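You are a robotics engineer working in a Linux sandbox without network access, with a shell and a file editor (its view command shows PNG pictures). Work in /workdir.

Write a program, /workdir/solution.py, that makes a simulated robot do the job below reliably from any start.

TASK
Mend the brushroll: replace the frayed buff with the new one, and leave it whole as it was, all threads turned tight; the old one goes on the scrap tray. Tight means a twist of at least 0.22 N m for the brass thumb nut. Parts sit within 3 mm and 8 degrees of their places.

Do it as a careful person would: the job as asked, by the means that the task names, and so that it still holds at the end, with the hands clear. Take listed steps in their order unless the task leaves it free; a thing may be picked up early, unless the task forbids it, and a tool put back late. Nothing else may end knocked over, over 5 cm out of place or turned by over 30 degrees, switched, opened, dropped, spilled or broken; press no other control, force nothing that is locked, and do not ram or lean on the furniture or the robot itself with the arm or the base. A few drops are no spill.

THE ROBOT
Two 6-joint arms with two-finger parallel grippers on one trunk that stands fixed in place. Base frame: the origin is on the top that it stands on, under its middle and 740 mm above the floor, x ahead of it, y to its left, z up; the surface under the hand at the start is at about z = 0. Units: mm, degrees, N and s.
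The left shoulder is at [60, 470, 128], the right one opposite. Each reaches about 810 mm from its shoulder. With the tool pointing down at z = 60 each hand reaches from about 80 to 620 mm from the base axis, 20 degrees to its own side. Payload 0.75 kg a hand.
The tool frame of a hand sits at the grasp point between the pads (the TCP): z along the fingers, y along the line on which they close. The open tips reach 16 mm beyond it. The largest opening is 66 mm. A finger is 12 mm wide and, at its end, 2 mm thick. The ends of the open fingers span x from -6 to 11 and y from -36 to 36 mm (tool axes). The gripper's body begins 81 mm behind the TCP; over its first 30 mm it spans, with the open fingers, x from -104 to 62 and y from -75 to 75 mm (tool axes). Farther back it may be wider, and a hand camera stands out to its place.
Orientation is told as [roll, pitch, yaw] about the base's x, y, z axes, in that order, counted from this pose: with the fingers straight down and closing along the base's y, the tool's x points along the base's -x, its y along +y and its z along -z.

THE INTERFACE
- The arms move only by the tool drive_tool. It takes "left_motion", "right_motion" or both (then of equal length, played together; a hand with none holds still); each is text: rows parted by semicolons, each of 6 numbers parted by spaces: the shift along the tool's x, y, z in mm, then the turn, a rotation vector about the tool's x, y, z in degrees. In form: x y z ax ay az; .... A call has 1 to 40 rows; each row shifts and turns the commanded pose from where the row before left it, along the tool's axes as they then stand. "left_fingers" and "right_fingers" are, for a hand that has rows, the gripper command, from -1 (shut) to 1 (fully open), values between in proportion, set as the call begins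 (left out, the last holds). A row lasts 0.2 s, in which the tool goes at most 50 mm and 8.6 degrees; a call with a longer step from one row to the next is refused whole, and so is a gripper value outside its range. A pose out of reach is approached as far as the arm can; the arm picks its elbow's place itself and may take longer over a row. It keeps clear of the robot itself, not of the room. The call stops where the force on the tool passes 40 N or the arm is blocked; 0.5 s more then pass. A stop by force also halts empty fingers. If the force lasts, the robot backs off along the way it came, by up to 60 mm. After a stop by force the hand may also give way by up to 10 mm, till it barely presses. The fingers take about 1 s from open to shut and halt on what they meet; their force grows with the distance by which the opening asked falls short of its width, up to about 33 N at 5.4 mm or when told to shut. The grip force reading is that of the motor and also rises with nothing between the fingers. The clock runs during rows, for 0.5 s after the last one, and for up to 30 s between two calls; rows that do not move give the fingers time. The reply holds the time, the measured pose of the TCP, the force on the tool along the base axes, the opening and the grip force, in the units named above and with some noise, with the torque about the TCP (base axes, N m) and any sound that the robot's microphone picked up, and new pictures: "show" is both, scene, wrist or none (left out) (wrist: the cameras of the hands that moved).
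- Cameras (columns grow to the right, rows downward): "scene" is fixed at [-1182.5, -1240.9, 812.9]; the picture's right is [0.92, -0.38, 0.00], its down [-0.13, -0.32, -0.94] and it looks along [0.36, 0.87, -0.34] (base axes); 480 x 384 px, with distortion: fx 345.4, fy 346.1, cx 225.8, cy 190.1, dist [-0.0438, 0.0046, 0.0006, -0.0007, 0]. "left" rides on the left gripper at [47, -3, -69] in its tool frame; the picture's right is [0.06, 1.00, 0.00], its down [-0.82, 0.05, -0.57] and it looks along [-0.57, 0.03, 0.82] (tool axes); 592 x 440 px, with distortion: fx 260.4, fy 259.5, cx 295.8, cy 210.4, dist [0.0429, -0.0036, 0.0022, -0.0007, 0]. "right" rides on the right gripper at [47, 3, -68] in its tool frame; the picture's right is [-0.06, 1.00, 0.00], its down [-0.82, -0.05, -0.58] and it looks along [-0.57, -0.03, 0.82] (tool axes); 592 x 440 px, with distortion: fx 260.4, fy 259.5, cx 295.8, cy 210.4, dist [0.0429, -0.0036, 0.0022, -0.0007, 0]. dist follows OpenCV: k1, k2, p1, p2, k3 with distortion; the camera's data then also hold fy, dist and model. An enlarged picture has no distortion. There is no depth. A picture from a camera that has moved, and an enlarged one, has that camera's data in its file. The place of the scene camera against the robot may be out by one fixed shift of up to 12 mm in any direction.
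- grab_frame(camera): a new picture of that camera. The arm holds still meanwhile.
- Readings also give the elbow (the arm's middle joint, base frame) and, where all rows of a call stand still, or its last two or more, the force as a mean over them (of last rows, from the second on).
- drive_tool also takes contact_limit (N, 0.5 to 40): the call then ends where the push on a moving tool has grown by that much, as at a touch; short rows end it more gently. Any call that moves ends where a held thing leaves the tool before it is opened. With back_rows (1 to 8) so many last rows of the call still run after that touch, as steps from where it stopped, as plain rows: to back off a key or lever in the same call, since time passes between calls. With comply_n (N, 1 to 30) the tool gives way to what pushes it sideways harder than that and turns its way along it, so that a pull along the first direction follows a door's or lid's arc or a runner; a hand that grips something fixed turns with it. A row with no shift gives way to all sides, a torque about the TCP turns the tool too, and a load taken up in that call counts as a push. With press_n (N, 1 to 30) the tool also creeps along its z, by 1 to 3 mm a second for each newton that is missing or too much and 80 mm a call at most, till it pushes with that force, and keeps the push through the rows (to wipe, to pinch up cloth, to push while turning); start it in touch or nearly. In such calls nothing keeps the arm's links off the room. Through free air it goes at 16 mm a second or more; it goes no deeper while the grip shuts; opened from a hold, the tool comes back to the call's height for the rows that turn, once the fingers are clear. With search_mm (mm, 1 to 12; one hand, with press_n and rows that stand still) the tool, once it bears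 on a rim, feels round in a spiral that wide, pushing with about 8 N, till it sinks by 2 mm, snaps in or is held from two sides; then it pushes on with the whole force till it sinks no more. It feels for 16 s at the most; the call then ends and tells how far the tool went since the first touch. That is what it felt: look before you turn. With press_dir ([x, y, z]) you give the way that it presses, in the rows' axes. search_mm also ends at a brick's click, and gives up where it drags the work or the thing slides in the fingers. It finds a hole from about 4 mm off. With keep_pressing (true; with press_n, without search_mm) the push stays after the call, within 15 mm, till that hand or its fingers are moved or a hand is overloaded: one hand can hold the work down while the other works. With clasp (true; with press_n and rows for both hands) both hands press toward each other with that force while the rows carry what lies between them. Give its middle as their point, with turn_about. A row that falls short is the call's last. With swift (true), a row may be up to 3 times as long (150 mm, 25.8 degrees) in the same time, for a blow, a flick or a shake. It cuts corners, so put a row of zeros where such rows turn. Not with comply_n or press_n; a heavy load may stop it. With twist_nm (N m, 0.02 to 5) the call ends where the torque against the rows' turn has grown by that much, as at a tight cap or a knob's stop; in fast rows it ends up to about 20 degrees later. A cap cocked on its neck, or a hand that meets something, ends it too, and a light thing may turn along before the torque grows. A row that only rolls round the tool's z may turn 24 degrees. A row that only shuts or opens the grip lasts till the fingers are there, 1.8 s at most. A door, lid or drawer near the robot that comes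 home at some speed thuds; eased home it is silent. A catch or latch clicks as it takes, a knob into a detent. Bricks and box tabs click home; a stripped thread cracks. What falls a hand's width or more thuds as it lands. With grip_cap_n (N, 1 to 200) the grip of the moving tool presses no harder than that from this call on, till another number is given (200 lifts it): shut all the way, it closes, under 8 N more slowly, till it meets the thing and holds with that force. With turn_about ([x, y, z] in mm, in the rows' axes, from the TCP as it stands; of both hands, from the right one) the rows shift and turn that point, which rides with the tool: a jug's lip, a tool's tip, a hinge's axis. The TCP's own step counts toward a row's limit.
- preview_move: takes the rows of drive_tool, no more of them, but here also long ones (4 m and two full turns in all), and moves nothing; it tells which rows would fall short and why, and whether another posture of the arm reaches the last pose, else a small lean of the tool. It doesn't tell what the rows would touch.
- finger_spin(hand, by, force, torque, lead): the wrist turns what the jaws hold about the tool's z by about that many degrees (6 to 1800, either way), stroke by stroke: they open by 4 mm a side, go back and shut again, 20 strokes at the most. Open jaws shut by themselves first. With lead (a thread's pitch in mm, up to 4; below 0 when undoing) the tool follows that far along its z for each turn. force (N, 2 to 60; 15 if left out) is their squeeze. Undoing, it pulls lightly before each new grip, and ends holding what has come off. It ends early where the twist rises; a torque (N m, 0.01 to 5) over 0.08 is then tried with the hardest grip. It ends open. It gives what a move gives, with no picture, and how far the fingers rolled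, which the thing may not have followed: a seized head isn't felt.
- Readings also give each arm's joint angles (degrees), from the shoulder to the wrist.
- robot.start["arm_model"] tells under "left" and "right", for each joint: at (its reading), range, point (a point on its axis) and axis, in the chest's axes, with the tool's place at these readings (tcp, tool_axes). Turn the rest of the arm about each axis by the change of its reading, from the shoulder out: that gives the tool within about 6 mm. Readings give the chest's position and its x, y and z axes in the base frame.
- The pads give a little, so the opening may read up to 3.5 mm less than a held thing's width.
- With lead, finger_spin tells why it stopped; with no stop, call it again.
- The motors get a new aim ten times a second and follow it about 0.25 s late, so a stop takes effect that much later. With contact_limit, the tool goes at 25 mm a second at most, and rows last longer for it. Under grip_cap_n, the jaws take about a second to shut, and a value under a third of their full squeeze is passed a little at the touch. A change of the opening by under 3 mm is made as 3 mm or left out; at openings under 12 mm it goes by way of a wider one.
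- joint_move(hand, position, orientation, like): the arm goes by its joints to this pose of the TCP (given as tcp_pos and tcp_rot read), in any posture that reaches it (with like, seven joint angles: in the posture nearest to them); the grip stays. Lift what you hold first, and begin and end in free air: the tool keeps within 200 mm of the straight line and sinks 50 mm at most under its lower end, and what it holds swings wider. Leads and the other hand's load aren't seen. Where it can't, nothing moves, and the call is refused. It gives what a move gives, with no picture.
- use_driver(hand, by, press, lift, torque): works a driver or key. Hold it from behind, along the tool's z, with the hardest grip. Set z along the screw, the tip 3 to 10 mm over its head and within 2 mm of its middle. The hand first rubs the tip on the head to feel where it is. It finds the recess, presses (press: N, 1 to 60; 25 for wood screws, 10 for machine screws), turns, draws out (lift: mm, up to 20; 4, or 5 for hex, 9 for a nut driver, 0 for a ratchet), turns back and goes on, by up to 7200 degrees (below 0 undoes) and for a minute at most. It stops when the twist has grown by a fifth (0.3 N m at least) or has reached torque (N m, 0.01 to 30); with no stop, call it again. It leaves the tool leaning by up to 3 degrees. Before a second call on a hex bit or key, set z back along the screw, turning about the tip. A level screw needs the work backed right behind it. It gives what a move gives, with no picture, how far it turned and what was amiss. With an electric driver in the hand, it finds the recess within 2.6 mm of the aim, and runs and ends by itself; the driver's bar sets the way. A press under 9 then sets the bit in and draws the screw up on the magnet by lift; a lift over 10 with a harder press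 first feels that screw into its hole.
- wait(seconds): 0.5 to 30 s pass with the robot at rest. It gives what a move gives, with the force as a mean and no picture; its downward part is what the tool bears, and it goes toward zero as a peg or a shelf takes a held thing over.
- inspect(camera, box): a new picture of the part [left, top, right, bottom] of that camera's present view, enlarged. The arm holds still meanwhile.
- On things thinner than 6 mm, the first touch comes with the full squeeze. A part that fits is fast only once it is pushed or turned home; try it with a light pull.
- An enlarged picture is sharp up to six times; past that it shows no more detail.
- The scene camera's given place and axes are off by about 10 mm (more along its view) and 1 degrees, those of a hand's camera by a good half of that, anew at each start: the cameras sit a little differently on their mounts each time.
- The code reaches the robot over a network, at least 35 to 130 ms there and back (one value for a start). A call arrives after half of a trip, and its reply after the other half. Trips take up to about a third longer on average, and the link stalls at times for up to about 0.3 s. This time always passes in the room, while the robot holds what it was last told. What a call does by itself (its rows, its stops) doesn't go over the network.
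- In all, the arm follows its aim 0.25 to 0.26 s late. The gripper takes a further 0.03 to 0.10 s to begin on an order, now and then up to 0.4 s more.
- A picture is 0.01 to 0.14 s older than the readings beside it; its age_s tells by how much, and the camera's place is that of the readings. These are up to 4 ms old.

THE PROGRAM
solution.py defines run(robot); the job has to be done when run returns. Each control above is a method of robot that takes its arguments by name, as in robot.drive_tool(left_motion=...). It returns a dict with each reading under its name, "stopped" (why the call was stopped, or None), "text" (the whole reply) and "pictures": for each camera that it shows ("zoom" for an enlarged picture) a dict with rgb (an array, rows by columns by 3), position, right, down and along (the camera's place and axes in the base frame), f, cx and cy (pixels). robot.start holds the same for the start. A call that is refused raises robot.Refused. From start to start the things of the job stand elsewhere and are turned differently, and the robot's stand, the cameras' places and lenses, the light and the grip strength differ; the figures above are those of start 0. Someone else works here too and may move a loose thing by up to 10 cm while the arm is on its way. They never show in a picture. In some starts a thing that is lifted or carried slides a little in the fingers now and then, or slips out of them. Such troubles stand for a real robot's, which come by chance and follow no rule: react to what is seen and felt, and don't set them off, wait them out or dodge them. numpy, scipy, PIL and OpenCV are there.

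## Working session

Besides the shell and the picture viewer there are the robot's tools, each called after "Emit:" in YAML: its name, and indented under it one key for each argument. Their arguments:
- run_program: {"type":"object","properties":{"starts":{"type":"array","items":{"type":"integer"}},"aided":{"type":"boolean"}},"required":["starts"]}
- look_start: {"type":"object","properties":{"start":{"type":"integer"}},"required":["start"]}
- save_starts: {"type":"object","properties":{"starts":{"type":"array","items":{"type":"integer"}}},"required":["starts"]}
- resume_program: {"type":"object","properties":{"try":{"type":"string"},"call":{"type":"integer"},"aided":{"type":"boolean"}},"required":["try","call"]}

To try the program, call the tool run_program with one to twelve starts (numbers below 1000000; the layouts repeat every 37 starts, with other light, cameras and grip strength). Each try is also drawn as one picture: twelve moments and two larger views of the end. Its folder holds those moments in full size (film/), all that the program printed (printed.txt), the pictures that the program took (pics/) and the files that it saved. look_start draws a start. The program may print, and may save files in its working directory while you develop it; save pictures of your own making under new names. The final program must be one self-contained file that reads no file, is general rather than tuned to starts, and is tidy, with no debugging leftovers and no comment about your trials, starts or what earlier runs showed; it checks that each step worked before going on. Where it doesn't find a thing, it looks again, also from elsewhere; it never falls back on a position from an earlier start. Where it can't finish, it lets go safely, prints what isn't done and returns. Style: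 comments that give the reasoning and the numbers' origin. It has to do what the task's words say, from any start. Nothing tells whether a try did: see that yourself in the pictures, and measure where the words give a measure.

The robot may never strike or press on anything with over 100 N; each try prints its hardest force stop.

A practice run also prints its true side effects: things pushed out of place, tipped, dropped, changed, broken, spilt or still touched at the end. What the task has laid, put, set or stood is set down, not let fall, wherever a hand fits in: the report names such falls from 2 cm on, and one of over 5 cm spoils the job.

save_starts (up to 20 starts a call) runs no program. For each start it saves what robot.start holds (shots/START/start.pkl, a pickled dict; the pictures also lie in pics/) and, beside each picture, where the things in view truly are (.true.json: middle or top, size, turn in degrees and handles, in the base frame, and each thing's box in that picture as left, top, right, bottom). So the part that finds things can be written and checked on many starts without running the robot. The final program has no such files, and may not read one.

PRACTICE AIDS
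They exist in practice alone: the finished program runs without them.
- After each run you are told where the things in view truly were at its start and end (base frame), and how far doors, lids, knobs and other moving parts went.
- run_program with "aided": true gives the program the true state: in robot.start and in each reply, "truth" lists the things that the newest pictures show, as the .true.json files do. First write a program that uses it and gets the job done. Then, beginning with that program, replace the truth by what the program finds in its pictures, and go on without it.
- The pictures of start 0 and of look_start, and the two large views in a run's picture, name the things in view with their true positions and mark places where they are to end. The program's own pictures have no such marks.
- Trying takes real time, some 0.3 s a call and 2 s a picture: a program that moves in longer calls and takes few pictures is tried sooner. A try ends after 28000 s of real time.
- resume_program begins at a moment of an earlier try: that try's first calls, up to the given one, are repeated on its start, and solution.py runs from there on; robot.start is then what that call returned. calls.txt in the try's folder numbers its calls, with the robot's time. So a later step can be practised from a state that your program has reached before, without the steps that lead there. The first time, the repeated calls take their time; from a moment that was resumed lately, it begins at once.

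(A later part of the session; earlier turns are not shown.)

```bash
cd /workdir && cmp solution.py final_2.py && echo same; df -h /workdir | tail -1; grep -l "thud" runs/054_*/calls.txt; tail -3 runs/054_start305/calls.txt | cut -c1-200
```

```text
same
/dev/vda        252G  8.1G   74G  10% /
598 1042.1 s drive_tool
599 1046.3 s drive_tool
600 1047.0 s drive_tool
```

View /workdir/runs/054_start305/film.png

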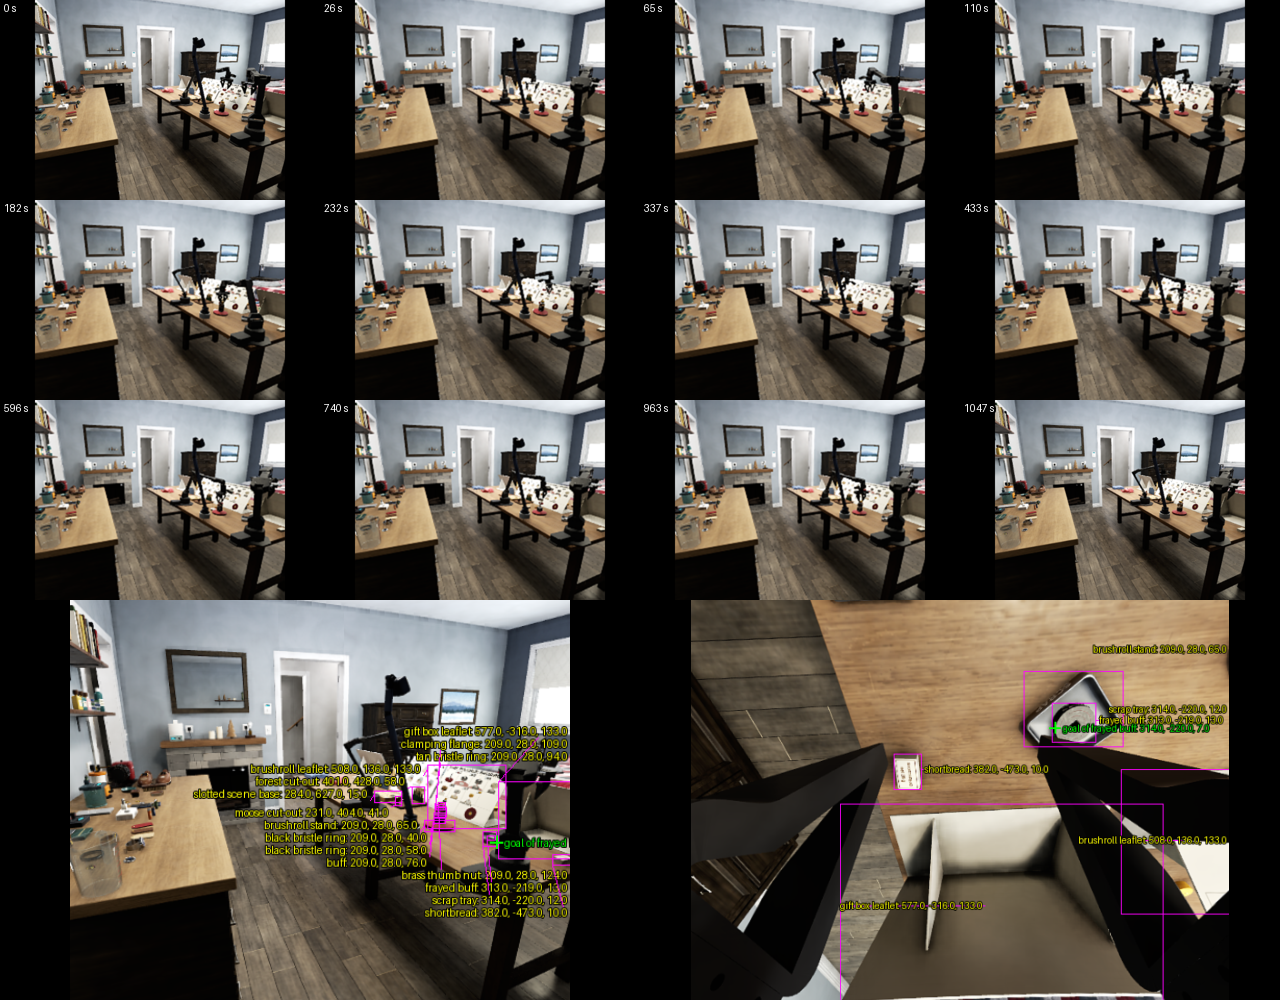

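Emit:
run_program:
  starts: [312,313,314,315,316,317,318,319,320,321,322,323]

```text
start 312: the program ran to its end; ended at 729 s after 460 calls; force stops 0; side effects: none; picture: runs/055_start312/film.png
truly, at the start (base frame, mm): brushroll stand middle [210.0, -32.0, 65.0], turned -46.0 degrees; black bristle ring middle [210.0, -32.0, 40.0], turned -46.0 degrees; black bristle ring middle [210.0, -32.0, 58.0], turned -46.0 degrees; buff middle [221.0, 132.0, 9.0], turned -51.0 degrees; tan bristle ring middle [210.0, -32.0, 94.0], turned -46.0 degrees; clamping flange middle [210.0, -32.0, 109.0], turned -46.0 degrees; brass thumb nut middle [210.0, -32.0, 124.0], turned -46.0 degrees; frayed buff middle [210.0, -32.0, 76.0], turned -46.0 degrees; scrap tray middle [346.0, -268.0, 12.0], turned -88.0 degrees; gift box leaflet middle [542.0, -372.0, 133.0], turned 85.0 degrees; brushroll leaflet middle [505.0, 76.0, 133.0], turned -94.0 degrees; shortbread middle [333.0, -509.0, 10.0], turned -10.0 degrees; moose cut-out middle [267.0, 377.0, 41.0], turned -95.0 degrees; forest cut-out middle [438.0, 385.0, 58.0], turned -95.0 degrees; fir cut-out middle [356.0, 422.0, 59.0], turned -95.0 degrees
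truly, at the end (base frame, mm): brushroll stand middle [211.0, -33.0, 65.0], turned -47.0 degrees; black bristle ring middle [211.0, -33.0, 40.0], turned -47.0 degrees; black bristle ring middle [211.0, -33.0, 58.0], turned -47.0 degrees; buff middle [211.0, -33.0, 76.0], turned -46.0 degrees; tan bristle ring middle [211.0, -33.0, 94.0], turned -47.0 degrees; clamping flange middle [211.0, -33.0, 109.0], turned -47.0 degrees; brass thumb nut middle [211.0, -33.0, 124.0], turned -52.0 degrees; frayed buff middle [351.0, -267.0, 13.0], turned 16.0 degrees; scrap tray middle [346.0, -268.0, 12.0], turned -88.0 degrees; moose cut-out middle [267.0, 377.0, 41.0], turned -95.0 degrees; fir cut-out middle [356.0, 422.0, 59.0], turned -95.0 degrees; forest cut-out middle [438.0, 385.0, 58.0], turned -95.0 degrees; shortbread middle [333.0, -509.0, 10.0], turned -10.0 degrees; slotted scene base middle [341.0, 594.0, 15.0], turned -95.0 degrees; gift box leaflet middle [542.0, -372.0, 133.0], turned 85.0 degrees; brushroll leaflet middle [505.0, 76.0, 133.0], turned -94.0 degrees
The thumb nut was tightened to 0.51 N m.
The brushroll has its new buff, the nut is tight, and the frayed buff is on the scrap tray.

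start 313: the program ran to its end; ended at 751 s after 468 calls; force stops 0; side effects: none; picture: runs/055_start313/film.png
truly, at the start (base frame, mm): brushroll stand middle [165.0, -13.0, 65.0], turned -89.0 degrees; tan bristle ring middle [165.0, -13.0, 94.0], turned -89.0 degrees; frayed buff middle [165.0, -13.0, 76.0], turned -89.0 degrees; scrap tray middle [256.0, -266.0, 12.0], turned -179.0 degrees; forest cut-out middle [381.0, 366.0, 58.0], turned -89.0 degrees; fir cut-out middle [295.0, 394.0, 59.0], turned -89.0 degrees; forest scene leaflet middle [545.0, 570.0, 133.0], turned -89.0 degrees; flameless candle middle [392.0, 536.0, 23.0], turned -89.0 degrees; gift box leaflet middle [567.0, -375.0, 133.0], turned 91.0 degrees; slotted scene base middle [261.0, 563.0, 15.0], turned -89.0 degrees; moose cut-out middle [211.0, 339.0, 41.0], turned -89.0 degrees; shortbread middle [374.0, -535.0, 10.0], turned -4.0 degrees; brushroll leaflet middle [541.0, 96.0, 133.0], turned -87.0 degrees
truly, at the end (base frame, mm): brushroll stand middle [165.0, -13.0, 65.0], turned -89.0 degrees; black bristle ring middle [165.0, -13.0, 40.0], turned -89.0 degrees; black bristle ring middle [165.0, -13.0, 58.0], turned -89.0 degrees; buff middle [165.0, -13.0, 76.0], turned -180.0 degrees; tan bristle ring middle [165.0, -13.0, 94.0], turned -89.0 degrees; clamping flange middle [165.0, -13.0, 109.0], turned -88.0 degrees; brass thumb nut middle [165.0, -13.0, 124.0], turned -76.0 degrees; frayed buff middle [257.0, -263.0, 13.0], turned -133.0 degrees; scrap tray middle [259.0, -269.0, 12.0], turned -179.0 degrees; fir cut-out middle [295.0, 394.0, 59.0], turned -89.0 degrees; moose cut-out middle [211.0, 339.0, 41.0], turned -89.0 degrees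; forest cut-out middle [381.0, 366.0, 58.0], turned -89.0 degrees; slotted scene base middle [261.0, 563.0, 15.0], turned -89.0 degrees; shortbread middle [374.0, -535.0, 10.0], turned -4.0 degrees; gift box leaflet middle [567.0, -375.0, 133.0], turned 91.0 degrees; forest scene leaflet middle [545.0, 570.0, 133.0], turned -89.0 degrees
Looking again: the hand felt its load go.
The thumb nut was tightened to 0.48 N m.
The brushroll has its new buff, the nut is tight, and the frayed buff is on the scrap tray.

start 314: the program ran to its end; ended at 782 s after 486 calls; force stops 0; side effects: none; picture: runs/055_start314/film.png
truly, at the start (base frame, mm): brushroll stand middle [312.0, -8.0, 65.0], turned -90.0 degrees; black bristle ring middle [312.0, -8.0, 40.0], turned -90.0 degrees; black bristle ring middle [312.0, -8.0, 58.0], turned -90.0 degrees; buff middle [232.0, 113.0, 9.0], turned -45.0 degrees; tan bristle ring middle [312.0, -8.0, 94.0], turned -90.0 degrees; clamping flange middle [312.0, -8.0, 109.0], turned -90.0 degrees; brass thumb nut middle [312.0, -8.0, 124.0], turned -90.0 degrees; frayed buff middle [312.0, -8.0, 76.0], turned -90.0 degrees; scrap tray middle [220.0, -248.0, 12.0], turned -177.0 degrees; brushroll leaflet middle [505.0, 70.0, 133.0], turned -88.0 degrees; moose cut-out middle [211.0, 339.0, 41.0], turned -89.0 degrees; forest cut-out middle [381.0, 366.0, 58.0], turned -89.0 degrees; gift box leaflet middle [569.0, -375.0, 133.0], turned 91.0 degrees; fir cut-out middle [295.0, 393.0, 59.0], turned -89.0 degrees
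truly, at the end (base frame, mm): brushroll stand middle [312.0, -8.0, 65.0], turned -90.0 degrees; black bristle ring middle [313.0, -8.0, 40.0], turned -91.0 degrees; black bristle ring middle [313.0, -8.0, 58.0], turned -91.0 degrees; buff middle [313.0, -8.0, 76.0], turned 0.0 degrees; tan bristle ring middle [313.0, -8.0, 94.0], turned 0.0 degrees; clamping flange middle [313.0, -8.0, 109.0], turned -90.0 degrees; brass thumb nut middle [312.0, -8.0, 124.0], turned -61.0 degrees; frayed buff middle [222.0, -247.0, 13.0], turned -126.0 degrees; scrap tray middle [220.0, -249.0, 12.0], turned -177.0 degrees; fir cut-out middle [295.0, 393.0, 59.0], turned -89.0 degrees; forest cut-out middle [381.0, 366.0, 58.0], turned -89.0 degrees; slotted scene base middle [260.0, 563.0, 15.0], turned -89.0 degrees; shortbread middle [377.0, -535.0, 10.0], turned -3.0 degrees; flameless candle middle [391.0, 536.0, 23.0], turned -89.0 degrees; gift box leaflet middle [569.0, -375.0, 133.0], turned 91.0 degrees; forest scene leaflet middle [544.0, 570.0, 133.0], turned -89.0 degrees
Looking again: the thumb nut is not between the fingers.
Looking again: the hand felt its load go.
The thumb nut was tightened to 0.39 N m.
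The brushroll has its new buff, the nut is tight, and the frayed buff is on the scrap tray.

start 315: the program ran to its end; ended at 758 s after 501 calls; force stops 0; side effects: none; picture: runs/055_start315/film.png
truly, at the start (base frame, mm): brushroll stand middle [246.0, 60.0, 65.0], turned -101.0 degrees; black bristle ring middle [246.0, 60.0, 40.0], turned -101.0 degrees; black bristle ring middle [246.0, 60.0, 58.0], turned -101.0 degrees; buff middle [341.0, 218.0, 9.0], turned -78.0 degrees; tan bristle ring middle [246.0, 60.0, 94.0], turned -101.0 degrees; clamping flange middle [246.0, 60.0, 109.0], turned -101.0 degrees; brass thumb nut middle [246.0, 60.0, 124.0], turned -101.0 degrees; frayed buff middle [246.0, 60.0, 76.0], turned -101.0 degrees; scrap tray middle [185.0, -244.0, 12.0], turned -128.0 degrees; brushroll leaflet middle [545.0, 180.0, 133.0], turned -92.0 degrees; gift box leaflet middle [533.0, -302.0, 133.0], turned 90.0 degrees; forest cut-out middle [369.0, 444.0, 58.0], turned -90.0 degrees; moose cut-out middle [199.0, 423.0, 41.0], turned -90.0 degrees; fir cut-out middle [284.0, 475.0, 59.0], turned -90.0 degrees; shortbread middle [335.0, -456.0, 10.0], turned -5.0 degrees; green gift box right front ear middle [668.0, -74.0, 2.0], turned to -0.0 degrees (shut 90.0, open 0.0)
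truly, at the end (base frame, mm): brushroll stand middle [245.0, 60.0, 65.0], turned -102.0 degrees; black bristle ring middle [245.0, 61.0, 40.0], turned -102.0 degrees; black bristle ring middle [245.0, 61.0, 58.0], turned -102.0 degrees; buff middle [245.0, 61.0, 76.0], turned -102.0 degrees; tan bristle ring middle [245.0, 60.0, 94.0], turned -103.0 degrees; clamping flange middle [246.0, 61.0, 109.0], turned -103.0 degrees; brass thumb nut middle [245.0, 60.0, 124.0], turned -98.0 degrees; frayed buff middle [184.0, -243.0, 13.0], turned -30.0 degrees; scrap tray middle [185.0, -244.0, 12.0], turned -128.0 degrees; moose cut-out middle [199.0, 423.0, 41.0], turned -90.0 degrees; fir cut-out middle [284.0, 475.0, 59.0], turned -90.0 degrees; forest cut-out middle [369.0, 444.0, 58.0], turned -90.0 degrees; shortbread middle [335.0, -456.0, 10.0], turned -5.0 degrees; slotted scene base middle [255.0, 645.0, 15.0], turned -90.0 degrees; gift box leaflet middle [533.0, -302.0, 133.0], turned 90.0 degrees; brushroll leaflet middle [545.0, 180.0, 133.0], turned -92.0 degrees
truly, parts that move: green gift box right front ear turns from 90 (shut) to 0 (open) degrees: -0 at the start, -0 to -0 on the way, -0 at the end
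Looking again: the hand felt its load go.
The thumb nut was tightened to 0.50 N m.
The brushroll has its new buff, the nut is tight, and the frayed buff is on the scrap tray.

start 316: the program ran to its end; ended at 1240 s after 612 calls; force stops 0; side effects: none; picture: runs/055_start316/film.png
truly, at the start (base frame, mm): brushroll stand middle [194.0, -34.0, 65.0], turned -16.0 degrees; black bristle ring middle [194.0, -34.0, 40.0], turned -16.0 degrees; black bristle ring middle [194.0, -34.0, 58.0], turned -16.0 degrees; buff middle [202.0, 27.0, 10.0], turned -40.0 degrees; tan bristle ring middle [194.0, -34.0, 94.0], turned -16.0 degrees; frayed buff middle [194.0, -34.0, 76.0], turned -16.0 degrees; scrap tray middle [303.0, -287.0, 12.0], turned 128.0 degrees; brushroll leaflet middle [549.0, 108.0, 133.0], turned -86.0 degrees; moose cut-out middle [247.0, 357.0, 41.0], turned -92.0 degrees; gift box leaflet middle [568.0, -374.0, 133.0], turned 88.0 degrees; forest cut-out middle [418.0, 375.0, 58.0], turned -92.0 degrees; shortbread middle [367.0, -524.0, 10.0], turned -6.0 degrees; fir cut-out middle [334.0, 408.0, 59.0], turned -92.0 degrees
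truly, at the end (base frame, mm): brushroll stand middle [196.0, -14.0, 65.0], turned -15.0 degrees; black bristle ring middle [196.0, -13.0, 40.0], turned -16.0 degrees; black bristle ring middle [196.0, -13.0, 58.0], turned -16.0 degrees; buff middle [196.0, -13.0, 76.0], turned -106.0 degrees; tan bristle ring middle [195.0, -13.0, 94.0], turned -16.0 degrees; clamping flange middle [196.0, -14.0, 109.0], turned -15.0 degrees; brass thumb nut middle [196.0, -14.0, 124.0], turned -24.0 degrees; frayed buff middle [306.0, -289.0, 13.0], turned -54.0 degrees; scrap tray middle [303.0, -286.0, 12.0], turned 128.0 degrees; moose cut-out middle [247.0, 357.0, 41.0], turned -92.0 degrees; fir cut-out middle [334.0, 408.0, 59.0], turned -92.0 degrees; forest cut-out middle [418.0, 375.0, 58.0], turned -92.0 degrees; shortbread middle [367.0, -524.0, 10.0], turned -6.0 degrees; slotted scene base middle [308.0, 578.0, 15.0], turned -92.0 degrees; gift box leaflet middle [568.0, -374.0, 133.0], turned 88.0 degrees; forest scene leaflet middle [592.0, 571.0, 133.0], turned -92.0 degrees
The thumb nut was tightened to 0.48 N m.
The brushroll has its new buff, the nut is tight, and the frayed buff is on the scrap tray.

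start 317: the program ran to its end; ended at 689 s after 471 calls; force stops 0; side effects: none; picture: runs/055_start317/film.png
truly, at the start (base frame, mm): brushroll stand middle [285.0, -109.0, 65.0], turned -54.0 degrees; black bristle ring middle [285.0, -109.0, 40.0], turned -54.0 degrees; black bristle ring middle [285.0, -109.0, 58.0], turned -54.0 degrees; buff middle [311.0, 24.0, 9.0], turned -74.0 degrees; tan bristle ring middle [285.0, -109.0, 94.0], turned -54.0 degrees; clamping flange middle [285.0, -109.0, 109.0], turned -54.0 degrees; brass thumb nut middle [285.0, -109.0, 124.0], turned -54.0 degrees; frayed buff middle [285.0, -109.0, 76.0], turned -54.0 degrees; scrap tray middle [276.0, -346.0, 12.0], turned -131.0 degrees; fir cut-out middle [332.0, 376.0, 59.0], turned -93.0 degrees; slotted scene base middle [312.0, 548.0, 15.0], turned -93.0 degrees; moose cut-out middle [244.0, 329.0, 41.0], turned -93.0 degrees; forest cut-out middle [415.0, 342.0, 58.0], turned -93.0 degrees; flameless candle middle [440.0, 510.0, 23.0], turned -93.0 degrees; forest scene leaflet middle [595.0, 531.0, 133.0], turned -93.0 degrees; gift box leaflet middle [540.0, -412.0, 133.0], turned 87.0 degrees
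truly, at the end (base frame, mm): brushroll stand middle [285.0, -109.0, 65.0], turned -54.0 degrees; black bristle ring middle [285.0, -109.0, 40.0], turned -54.0 degrees; black bristle ring middle [285.0, -109.0, 58.0], turned -54.0 degrees; buff middle [286.0, -109.0, 76.0], turned -144.0 degrees; tan bristle ring middle [286.0, -109.0, 94.0], turned -54.0 degrees; clamping flange middle [285.0, -110.0, 109.0], turned -54.0 degrees; brass thumb nut middle [285.0, -109.0, 124.0], turned -38.0 degrees; frayed buff middle [278.0, -348.0, 13.0], turned -61.0 degrees; scrap tray middle [276.0, -346.0, 12.0], turned -131.0 degrees; moose cut-out middle [244.0, 329.0, 41.0], turned -93.0 degrees; fir cut-out middle [332.0, 376.0, 59.0], turned -93.0 degrees; forest cut-out middle [415.0, 342.0, 58.0], turned -93.0 degrees; slotted scene base middle [312.0, 548.0, 15.0], turned -93.0 degrees; shortbread middle [335.0, -555.0, 10.0], turned -8.0 degrees; gift box leaflet middle [540.0, -412.0, 133.0], turned 87.0 degrees; forest scene leaflet middle [595.0, 531.0, 133.0], turned -93.0 degrees
Looking again: the hand felt its load go.
The thumb nut was tightened to 0.44 N m.
The brushroll has its new buff, the nut is tight, and the frayed buff is on the scrap tray.

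start 318: the program ran to its end; ended at 3109 s after 1230 calls; force stops 0; side effects: none; picture: runs/055_start318/film.png
truly, at the start (base frame, mm): brushroll stand middle [251.0, 100.0, 67.0], turned -93.0 degrees; black bristle ring middle [250.0, 100.0, 42.0], turned -93.0 degrees; black bristle ring middle [251.0, 100.0, 60.0], turned -93.0 degrees; tan bristle ring middle [252.0, 100.0, 96.0], turned -93.0 degrees; clamping flange middle [252.0, 99.0, 111.0], turned -93.0 degrees; brass thumb nut middle [252.0, 99.0, 126.0], turned -93.0 degrees; frayed buff middle [251.0, 100.0, 78.0], turned -93.0 degrees; scrap tray middle [240.0, -256.0, 12.0], turned -41.0 degrees; brushroll leaflet middle [506.0, 110.0, 133.0], turned -98.0 degrees; moose cut-out middle [237.0, 398.0, 41.0], turned -96.0 degrees; forest cut-out middle [408.0, 401.0, 58.0], turned -96.0 degrees; fir cut-out middle [327.0, 440.0, 59.0], turned -96.0 degrees; gift box leaflet middle [492.0, -359.0, 133.0], turned 84.0 degrees; green gift box right front ear middle [651.0, -146.0, 2.0], turned to -0.0 degrees (shut 90.0, open 0.0); toffee middle [704.0, -13.0, 10.0], turned 92.0 degrees
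truly, at the end (base frame, mm): brushroll stand middle [165.0, 93.0, 65.0], turned -27.0 degrees; black bristle ring middle [165.0, 93.0, 40.0], turned -28.0 degrees; black bristle ring middle [165.0, 93.0, 58.0], turned -28.0 degrees; buff middle [165.0, 94.0, 76.0], turned -117.0 degrees; tan bristle ring middle [165.0, 93.0, 94.0], turned -27.0 degrees; clamping flange middle [165.0, 93.0, 109.0], turned -27.0 degrees; brass thumb nut middle [165.0, 93.0, 124.0], turned -109.0 degrees; frayed buff middle [242.0, -257.0, 13.0], turned -41.0 degrees; scrap tray middle [239.0, -255.0, 12.0], turned -42.0 degrees; moose cut-out middle [237.0, 398.0, 41.0], turned -96.0 degrees; fir cut-out middle [327.0, 440.0, 59.0], turned -96.0 degrees; forest cut-out middle [408.0, 401.0, 58.0], turned -96.0 degrees; shortbread middle [280.0, -490.0, 10.0], turned -11.0 degrees; gift box leaflet middle [492.0, -359.0, 133.0], turned 84.0 degrees; slotted scene base middle [317.0, 613.0, 15.0], turned -96.0 degrees; brushroll leaflet middle [506.0, 110.0, 133.0], turned -98.0 degrees
truly, parts that move: green gift box right front ear turns from 90 (shut) to 0 (open) degrees: -0 at the start, -0 to -0 on the way, -0 at the end
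Looking again: the hand felt its load go.
Looking again: the frayed buff sits badly in the hand.
Looking again: the hand felt its load go.
The thumb nut was tightened to 0.46 N m.
The brushroll has its new buff, the nut is tight, and the frayed buff is on the scrap tray.

start 319: the program ran to its end; ended at 1230 s after 627 calls; force stops 0; side effects: none; picture: runs/055_start319/film.png
truly, at the start (base frame, mm): brushroll stand middle [244.0, 73.0, 67.0], turned -74.0 degrees; black bristle ring middle [244.0, 74.0, 42.0], turned -74.0 degrees; black bristle ring middle [244.0, 73.0, 60.0], turned -74.0 degrees; buff middle [238.0, 149.0, 11.0], turned -84.0 degrees; tan bristle ring middle [245.0, 73.0, 96.0], turned -74.0 degrees; clamping flange middle [245.0, 72.0, 111.0], turned -74.0 degrees; brass thumb nut middle [245.0, 72.0, 126.0], turned -74.0 degrees; frayed buff middle [245.0, 73.0, 78.0], turned -74.0 degrees; scrap tray middle [241.0, -175.0, 12.0], turned -18.0 degrees; brushroll leaflet middle [532.0, 123.0, 133.0], turned -87.0 degrees; forest cut-out middle [364.0, 394.0, 58.0], turned -93.0 degrees; fir cut-out middle [281.0, 429.0, 59.0], turned -93.0 degrees; gift box leaflet middle [496.0, -358.0, 133.0], turned 87.0 degrees; green gift box right front ear middle [640.0, -136.0, 2.0], turned to -0.0 degrees (shut 90.0, open 0.0)
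truly, at the end (base frame, mm): brushroll stand middle [236.0, 85.0, 65.0], turned -68.0 degrees; black bristle ring middle [236.0, 85.0, 40.0], turned -67.0 degrees; black bristle ring middle [236.0, 85.0, 58.0], turned -68.0 degrees; buff middle [236.0, 85.0, 76.0], turned 114.0 degrees; tan bristle ring middle [236.0, 85.0, 94.0], turned -68.0 degrees; clamping flange middle [236.0, 85.0, 109.0], turned -68.0 degrees; brass thumb nut middle [236.0, 85.0, 124.0], turned -83.0 degrees; frayed buff middle [245.0, -176.0, 13.0], turned -33.0 degrees; scrap tray middle [241.0, -175.0, 12.0], turned -18.0 degrees; fir cut-out middle [281.0, 429.0, 59.0], turned -93.0 degrees; forest cut-out middle [364.0, 394.0, 58.0], turned -93.0 degrees; shortbread middle [292.0, -503.0, 10.0], turned -8.0 degrees; gift box leaflet middle [496.0, -358.0, 133.0], turned 87.0 degrees; slotted scene base middle [259.0, 600.0, 15.0], turned -93.0 degrees; flameless candle middle [388.0, 563.0, 23.0], turned -93.0 degrees; forest scene leaflet middle [543.0, 586.0, 133.0], turned -93.0 degrees
truly, parts that move: green gift box right front ear turns from 90 (shut) to 0 (open) degrees: -0 at the start, -0 to -0 on the way, -0 at the end
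The thumb nut was tightened to 0.50 N m.
The brushroll has its new buff, the nut is tight, and the frayed buff is on the scrap tray.

start 320: the program ran to its end; ended at 1160 s after 603 calls; force stops 0; side effects: none; picture: runs/055_start320/film.png
truly, at the start (base frame, mm): brushroll stand middle [268.0, 149.0, 65.0], turned -114.0 degrees; black bristle ring middle [268.0, 149.0, 40.0], turned -114.0 degrees; black bristle ring middle [268.0, 149.0, 58.0], turned -114.0 degrees; buff middle [267.0, 219.0, 11.0], turned -91.0 degrees; tan bristle ring middle [268.0, 149.0, 94.0], turned -114.0 degrees; clamping flange middle [268.0, 149.0, 109.0], turned -114.0 degrees; brass thumb nut middle [268.0, 149.0, 124.0], turned -114.0 degrees; frayed buff middle [268.0, 149.0, 76.0], turned -114.0 degrees; scrap tray middle [357.0, -235.0, 12.0], turned 55.0 degrees; forest cut-out middle [360.0, 453.0, 58.0], turned -86.0 degrees; brushroll leaflet middle [533.0, 169.0, 133.0], turned -90.0 degrees; fir cut-out middle [273.0, 477.0, 59.0], turned -86.0 degrees; gift box leaflet middle [584.0, -277.0, 133.0], turned 94.0 degrees
truly, at the end (base frame, mm): brushroll stand middle [261.0, 164.0, 65.0], turned -111.0 degrees; black bristle ring middle [261.0, 164.0, 40.0], turned -111.0 degrees; black bristle ring middle [261.0, 164.0, 58.0], turned -111.0 degrees; buff middle [261.0, 164.0, 76.0], turned 159.0 degrees; tan bristle ring middle [261.0, 164.0, 94.0], turned -111.0 degrees; clamping flange middle [261.0, 164.0, 109.0], turned -111.0 degrees; brass thumb nut middle [261.0, 164.0, 124.0], turned -93.0 degrees; frayed buff middle [362.0, -237.0, 13.0], turned 98.0 degrees; scrap tray middle [356.0, -237.0, 12.0], turned 55.0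 degrees; fir cut-out middle [273.0, 477.0, 59.0], turned -86.0 degrees; forest cut-out middle [360.0, 453.0, 58.0], turned -86.0 degrees; shortbread middle [399.0, -446.0, 10.0], turned -1.0 degrees; slotted scene base middle [230.0, 644.0, 15.0], turned -86.0 degrees; flameless candle middle [362.0, 624.0, 23.0], turned -86.0 degrees; brushroll leaflet middle [533.0, 169.0, 133.0], turned -90.0 degrees; gift box leaflet middle [584.0, -277.0, 133.0], turned 94.0 degrees
The thumb nut was tightened to 0.47 N m.
The brushroll has its new buff, the nut is tight, and the frayed buff is on the scrap tray.

start 321: the program ran to its end; ended at 713 s after 456 calls; force stops 0; side effects: none; picture: runs/055_start321/film.png
truly, at the start (base frame, mm): brushroll stand middle [188.0, -37.0, 65.0], turned -99.0 degrees; black bristle ring middle [188.0, -37.0, 40.0], turned -99.0 degrees; black bristle ring middle [188.0, -37.0, 58.0], turned -99.0 degrees; buff middle [226.0, 80.0, 9.0], turned -58.0 degrees; tan bristle ring middle [188.0, -37.0, 94.0], turned -99.0 degrees; clamping flange middle [188.0, -37.0, 109.0], turned -99.0 degrees; brass thumb nut middle [188.0, -37.0, 124.0], turned -99.0 degrees; frayed buff middle [188.0, -37.0, 76.0], turned -99.0 degrees; scrap tray middle [86.0, -196.0, 12.0], turned -40.0 degrees; gift box leaflet middle [510.0, -441.0, 133.0], turned 85.0 degrees; shortbread middle [300.0, -578.0, 10.0], turned -10.0 degrees; brushroll leaflet middle [542.0, 24.0, 133.0], turned -84.0 degrees; moose cut-out middle [238.0, 309.0, 41.0], turned -95.0 degrees; forest cut-out middle [410.0, 316.0, 58.0], turned -95.0 degrees; fir cut-out middle [328.0, 354.0, 59.0], turned -95.0 degrees
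truly, at the end (base frame, mm): brushroll stand middle [188.0, -38.0, 65.0], turned -100.0 degrees; black bristle ring middle [188.0, -38.0, 40.0], turned -100.0 degrees; black bristle ring middle [188.0, -37.0, 58.0], turned -100.0 degrees; buff middle [188.0, -38.0, 76.0], turned -100.0 degrees; tan bristle ring middle [188.0, -37.0, 94.0], turned -100.0 degrees; clamping flange middle [188.0, -38.0, 109.0], turned -99.0 degrees; brass thumb nut middle [188.0, -38.0, 124.0], turned -87.0 degrees; frayed buff middle [83.0, -196.0, 13.0], turned -95.0 degrees; scrap tray middle [86.0, -196.0, 12.0], turned -40.0 degrees; fir cut-out middle [328.0, 354.0, 59.0], turned -95.0 degrees; moose cut-out middle [238.0, 309.0, 41.0], turned -95.0 degrees; forest cut-out middle [410.0, 316.0, 58.0], turned -95.0 degrees; slotted scene base middle [313.0, 526.0, 15.0], turned -95.0 degrees; shortbread middle [300.0, -578.0, 10.0], turned -10.0 degrees; gift box leaflet middle [510.0, -441.0, 133.0], turned 85.0 degrees; flameless candle middle [440.0, 484.0, 23.0], turned -95.0 degrees
The thumb nut was tightened to 0.51 N m.
The brushroll has its new buff, the nut is tight, and the frayed buff is on the scrap tray.

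start 322: the program ran to its end; ended at 2905 s after 1150 calls; force stops 0; side effects: none; picture: runs/055_start322/film.png
truly, at the start (base frame, mm): brushroll stand middle [321.0, 9.0, 66.0], turned -99.0 degrees; black bristle ring middle [321.0, 9.0, 41.0], turned -99.0 degrees; black bristle ring middle [321.0, 9.0, 59.0], turned -99.0 degrees; tan bristle ring middle [321.0, 9.0, 95.0], turned -99.0 degrees; clamping flange middle [321.0, 9.0, 110.0], turned -99.0 degrees; brass thumb nut middle [321.0, 8.0, 125.0], turned -99.0 degrees; frayed buff middle [321.0, 9.0, 77.0], turned -99.0 degrees; scrap tray middle [216.0, -197.0, 12.0], turned 151.0 degrees; brushroll leaflet middle [554.0, 185.0, 133.0], turned -86.0 degrees; gift box leaflet middle [552.0, -294.0, 133.0], turned 90.0 degrees; shortbread middle [357.0, -450.0, 10.0], turned -4.0 degrees; forest cut-out middle [377.0, 450.0, 58.0], turned -90.0 degrees; moose cut-out middle [207.0, 426.0, 41.0], turned -90.0 degrees
truly, at the end (base frame, mm): brushroll stand middle [311.0, 25.0, 65.0], turned -99.0 degrees; black bristle ring middle [311.0, 25.0, 40.0], turned -99.0 degrees; black bristle ring middle [311.0, 25.0, 58.0], turned -99.0 degrees; buff middle [311.0, 25.0, 76.0], turned 81.0 degrees; tan bristle ring middle [311.0, 25.0, 94.0], turned -99.0 degrees; clamping flange middle [311.0, 25.0, 109.0], turned -99.0 degrees; brass thumb nut middle [311.0, 25.0, 124.0], turned -102.0 degrees; frayed buff middle [219.0, -198.0, 13.0], turned -122.0 degrees; scrap tray middle [216.0, -198.0, 12.0], turned 151.0 degrees; moose cut-out middle [207.0, 426.0, 41.0], turned -90.0 degrees; forest cut-out middle [377.0, 450.0, 58.0], turned -90.0 degrees; shortbread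 middle [357.0, -450.0, 10.0], turned -4.0 degrees; slotted scene base middle [260.0, 649.0, 15.0], turned -90.0 degrees; gift box leaflet middle [552.0, -294.0, 133.0], turned 90.0 degrees; brushroll leaflet middle [554.0, 185.0, 133.0], turned -86.0 degrees
truly, parts that move: green gift box right front ear turns from 90 (shut) to 0 (open) degrees: -0 at the start, -0 to -0 on the way, -0 at the end
Looking again: the hand felt its load go.
Looking again: the frayed buff has been moved.
Looking again: the thumb nut does not go on the stud.
The thumb nut was tightened to 0.45 N m.
The brushroll has its new buff, the nut is tight, and the frayed buff is on the scrap tray.

start 323: the program ran to its end; ended at 1770 s after 801 calls; force stops 0; side effects: none; picture: runs/055_start323/film.png
truly, at the start (base frame, mm): brushroll stand middle [316.0, 57.0, 65.0], turned -35.0 degrees; black bristle ring middle [316.0, 57.0, 40.0], turned -35.0 degrees; black bristle ring middle [316.0, 57.0, 58.0], turned -35.0 degrees; buff middle [357.0, 116.0, 11.0], turned -57.0 degrees; tan bristle ring middle [316.0, 57.0, 94.0], turned -35.0 degrees; clamping flange middle [316.0, 57.0, 109.0], turned -35.0 degrees; brass thumb nut middle [316.0, 57.0, 124.0], turned -35.0 degrees; frayed buff middle [316.0, 57.0, 76.0], turned -35.0 degrees; scrap tray middle [274.0, -142.0, 12.0], turned 134.0 degrees; moose cut-out middle [247.0, 353.0, 41.0], turned -94.0 degrees; fir cut-out middle [335.0, 400.0, 59.0], turned -94.0 degrees; forest cut-out middle [418.0, 365.0, 58.0], turned -94.0 degrees; brushroll leaflet middle [576.0, 101.0, 133.0], turned -87.0 degrees
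truly, at the end (base frame, mm): brushroll stand middle [305.0, 54.0, 65.0], turned -22.0 degrees; black bristle ring middle [305.0, 54.0, 40.0], turned -23.0 degrees; black bristle ring middle [305.0, 54.0, 58.0], turned -23.0 degrees; buff middle [305.0, 54.0, 76.0], turned -113.0 degrees; tan bristle ring middle [305.0, 54.0, 94.0], turned -23.0 degrees; clamping flange middle [305.0, 54.0, 109.0], turned -22.0 degrees; brass thumb nut middle [305.0, 54.0, 124.0], turned -122.0 degrees; frayed buff middle [274.0, -138.0, 13.0], turned -67.0 degrees; scrap tray middle [274.0, -142.0, 12.0], turned 134.0 degrees; moose cut-out middle [247.0, 353.0, 41.0], turned -94.0 degrees; fir cut-out middle [335.0, 400.0, 59.0], turned -94.0 degrees; forest cut-out middle [418.0, 365.0, 58.0], turned -94.0 degrees; shortbread middle [335.0, -531.0, 10.0], turned -8.0 degrees; slotted scene base middle [315.0, 572.0, 15.0], turned -94.0 degrees; gift box leaflet middle [540.0, -389.0, 133.0], turned 86.0 degrees; flameless candle middle [443.0, 534.0, 23.0], turned -94.0 degrees
Looking again: the frayed buff has been moved.
Looking again: the new buff does not go down the spindle.
The thumb nut was tightened to 0.49 N m.
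The brushroll has its new buff, the nut is tight, and the frayed buff is on the scrap tray.
```

```bash
cd /workdir && ls -lt | head -40; ls src; wc -l solution.py src/*; cmp solution.py final_2.py && echo same
```

```text
total 2428
drwxr-xr-x 243 agent agent   12288 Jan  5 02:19 runs
-rw-r--r--   1 agent agent     646 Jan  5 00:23 chk.py
drwxr-xr-x   2 agent agent    4096 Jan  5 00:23 src_v9
-rw-r--r--   1 agent agent   77986 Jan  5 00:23 final_2.py
-rw-r--r--   1 agent agent   77986 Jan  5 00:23 solution.py
-rw-r--r--   1 agent agent     457 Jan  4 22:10 mz.py
-rw-r--r--   1 agent agent     836 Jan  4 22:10 e31.py
drwxr-xr-x   2 agent agent    4096 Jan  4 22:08 src_v6
drwxr-xr-x   2 agent agent    4096 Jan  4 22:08 src
drwxr-xr-x   2 agent agent    4096 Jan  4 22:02 src_v5
drwxr-xr-x   2 agent agent    4096 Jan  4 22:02 src_v4
drwxr-xr-x   2 agent agent    4096 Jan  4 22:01 src_v3
drwxr-xr-x   2 agent agent    4096 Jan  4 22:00 src_v2
drwxr-xr-x   2 agent agent    4096 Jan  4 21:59 src_v1
drwxr-xr-x  39 agent agent    4096 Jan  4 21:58 shots
drwxr-xr-x   2 agent agent    4096 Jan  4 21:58 pics
drwxr-xr-x   3 agent agent    4096 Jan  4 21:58 start0
-rw-r--r--   1 agent agent    2785 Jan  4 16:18 dbg.py
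-rw-r--r--   1 agent agent     943 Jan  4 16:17 bursts.py
-rw-r--r--   1 agent agent    2359 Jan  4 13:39 e29.py
-rw-r--r--   1 agent agent    1834 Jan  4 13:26 e28.py
-rw-r--r--   1 agent agent     718 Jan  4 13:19 e27.py
-rw-r--r--   1 agent agent    1017 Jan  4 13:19 e26.py
-rw-r--r--   1 agent agent     779 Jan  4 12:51 e25.py
-rw-r--r--   1 agent agent    2412 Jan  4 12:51 p3.py
-rw-r--r--   1 agent agent    1077 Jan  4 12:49 rp.py
-rw-r--r--   1 agent agent     667 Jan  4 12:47 stops.py
-rw-r--r--   1 agent agent    1084 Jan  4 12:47 rounds.py
-rw-r--r--   1 agent agent     137 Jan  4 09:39 e24.py
-rw-r--r--   1 agent agent    2663 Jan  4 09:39 p2.py
-rw-r--r--   1 agent agent    6626 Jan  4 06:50 p1.py
-rw-r--r--   1 agent agent  408328 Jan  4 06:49 m1.png
-rw-r--r--   1 agent agent     636 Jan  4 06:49 t19.py
-rw-r--r--   1 agent agent     916 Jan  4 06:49 t18.py
-rw-r--r--   1 agent agent    1276 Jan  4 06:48 t17.py
-rw-r--r--   1 agent agent    1043 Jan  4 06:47 t16.py
-rw-r--r--   1 agent agent     759 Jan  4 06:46 t15.py
-rw-r--r--   1 agent agent     570 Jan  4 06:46 t14.py
-rw-r--r--   1 agent agent     570 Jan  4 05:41 t13.py
a_base.py
b_calib.py
c_arm.py
d_vision.py
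e_table.py
f_look.py
g_handle.py
h_fetch.py
j_job.py
  1545 solution.py
   181 src/a_base.py
   126 src/b_calib.py
   220 src/c_arm.py
   207 src/d_vision.py
   105 src/e_table.py
   235 src/f_look.py
   206 src/g_handle.py
   184 src/h_fetch.py
   121 src/j_job.py
  3130 total
same
```

```bash
cd /workdir && ls -ld --time-style=full-iso runs/05[3-9]* | awk '{print $6,$7,$9}'; ls runs | tail -3; d=$(ls -d runs/055*318* | head -1); ls $d; cat $d/printed.txt; tail -3 $d/calls.txt
```

```text
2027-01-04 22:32:46.899773051 runs/053_start10
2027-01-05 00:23:18.088090063 runs/053_start3
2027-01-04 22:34:19.927777498 runs/053_start5
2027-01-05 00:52:13.372173021 runs/054_start300
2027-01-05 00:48:49.848163291 runs/054_start301
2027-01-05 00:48:59.200163738 runs/054_start302
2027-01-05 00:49:03.656163951 runs/054_start303
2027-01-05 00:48:31.744162425 runs/054_start304
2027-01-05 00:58:32.944191167 runs/054_start305
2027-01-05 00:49:31.720165293 runs/054_start306
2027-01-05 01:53:14.296348036 runs/054_start307
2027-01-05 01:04:44.612208935 runs/054_start308
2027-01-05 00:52:09.388172830 runs/054_start309
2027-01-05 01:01:25.272199405 runs/054_start310
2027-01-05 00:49:56.584166481 runs/054_start311
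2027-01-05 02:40:15.484482906 runs/055_start312
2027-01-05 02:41:09.428485485 runs/055_start313
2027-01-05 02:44:26.776494920 runs/055_start314
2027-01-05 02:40:44.220484280 runs/055_start315
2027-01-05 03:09:36.960567116 runs/055_start316
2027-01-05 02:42:27.384489212 runs/055_start317
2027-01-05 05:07:50.060906211 runs/055_start318
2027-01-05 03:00:06.028539822 runs/055_start319
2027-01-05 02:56:52.284530560 runs/055_start320
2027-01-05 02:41:46.504487258 runs/055_start321
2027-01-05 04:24:23.340781593 runs/055_start322
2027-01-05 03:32:15.284632052 runs/055_start323
055_start321
055_start322
055_start323
calls.txt
film
film.png
pics
printed.txt
solution.py
Looking again: the hand felt its load go.
Looking again: the frayed buff sits badly in the hand.
Looking again: the hand felt its load go.
The thumb nut was tightened to 0.46 N m.
The brushroll has its new buff, the nut is tight, and the frayed buff is on the scrap tray.
1228 3104.3 s drive_tool
1229 3108.5 s drive_tool
1230 3109.3 s drive_tool
```

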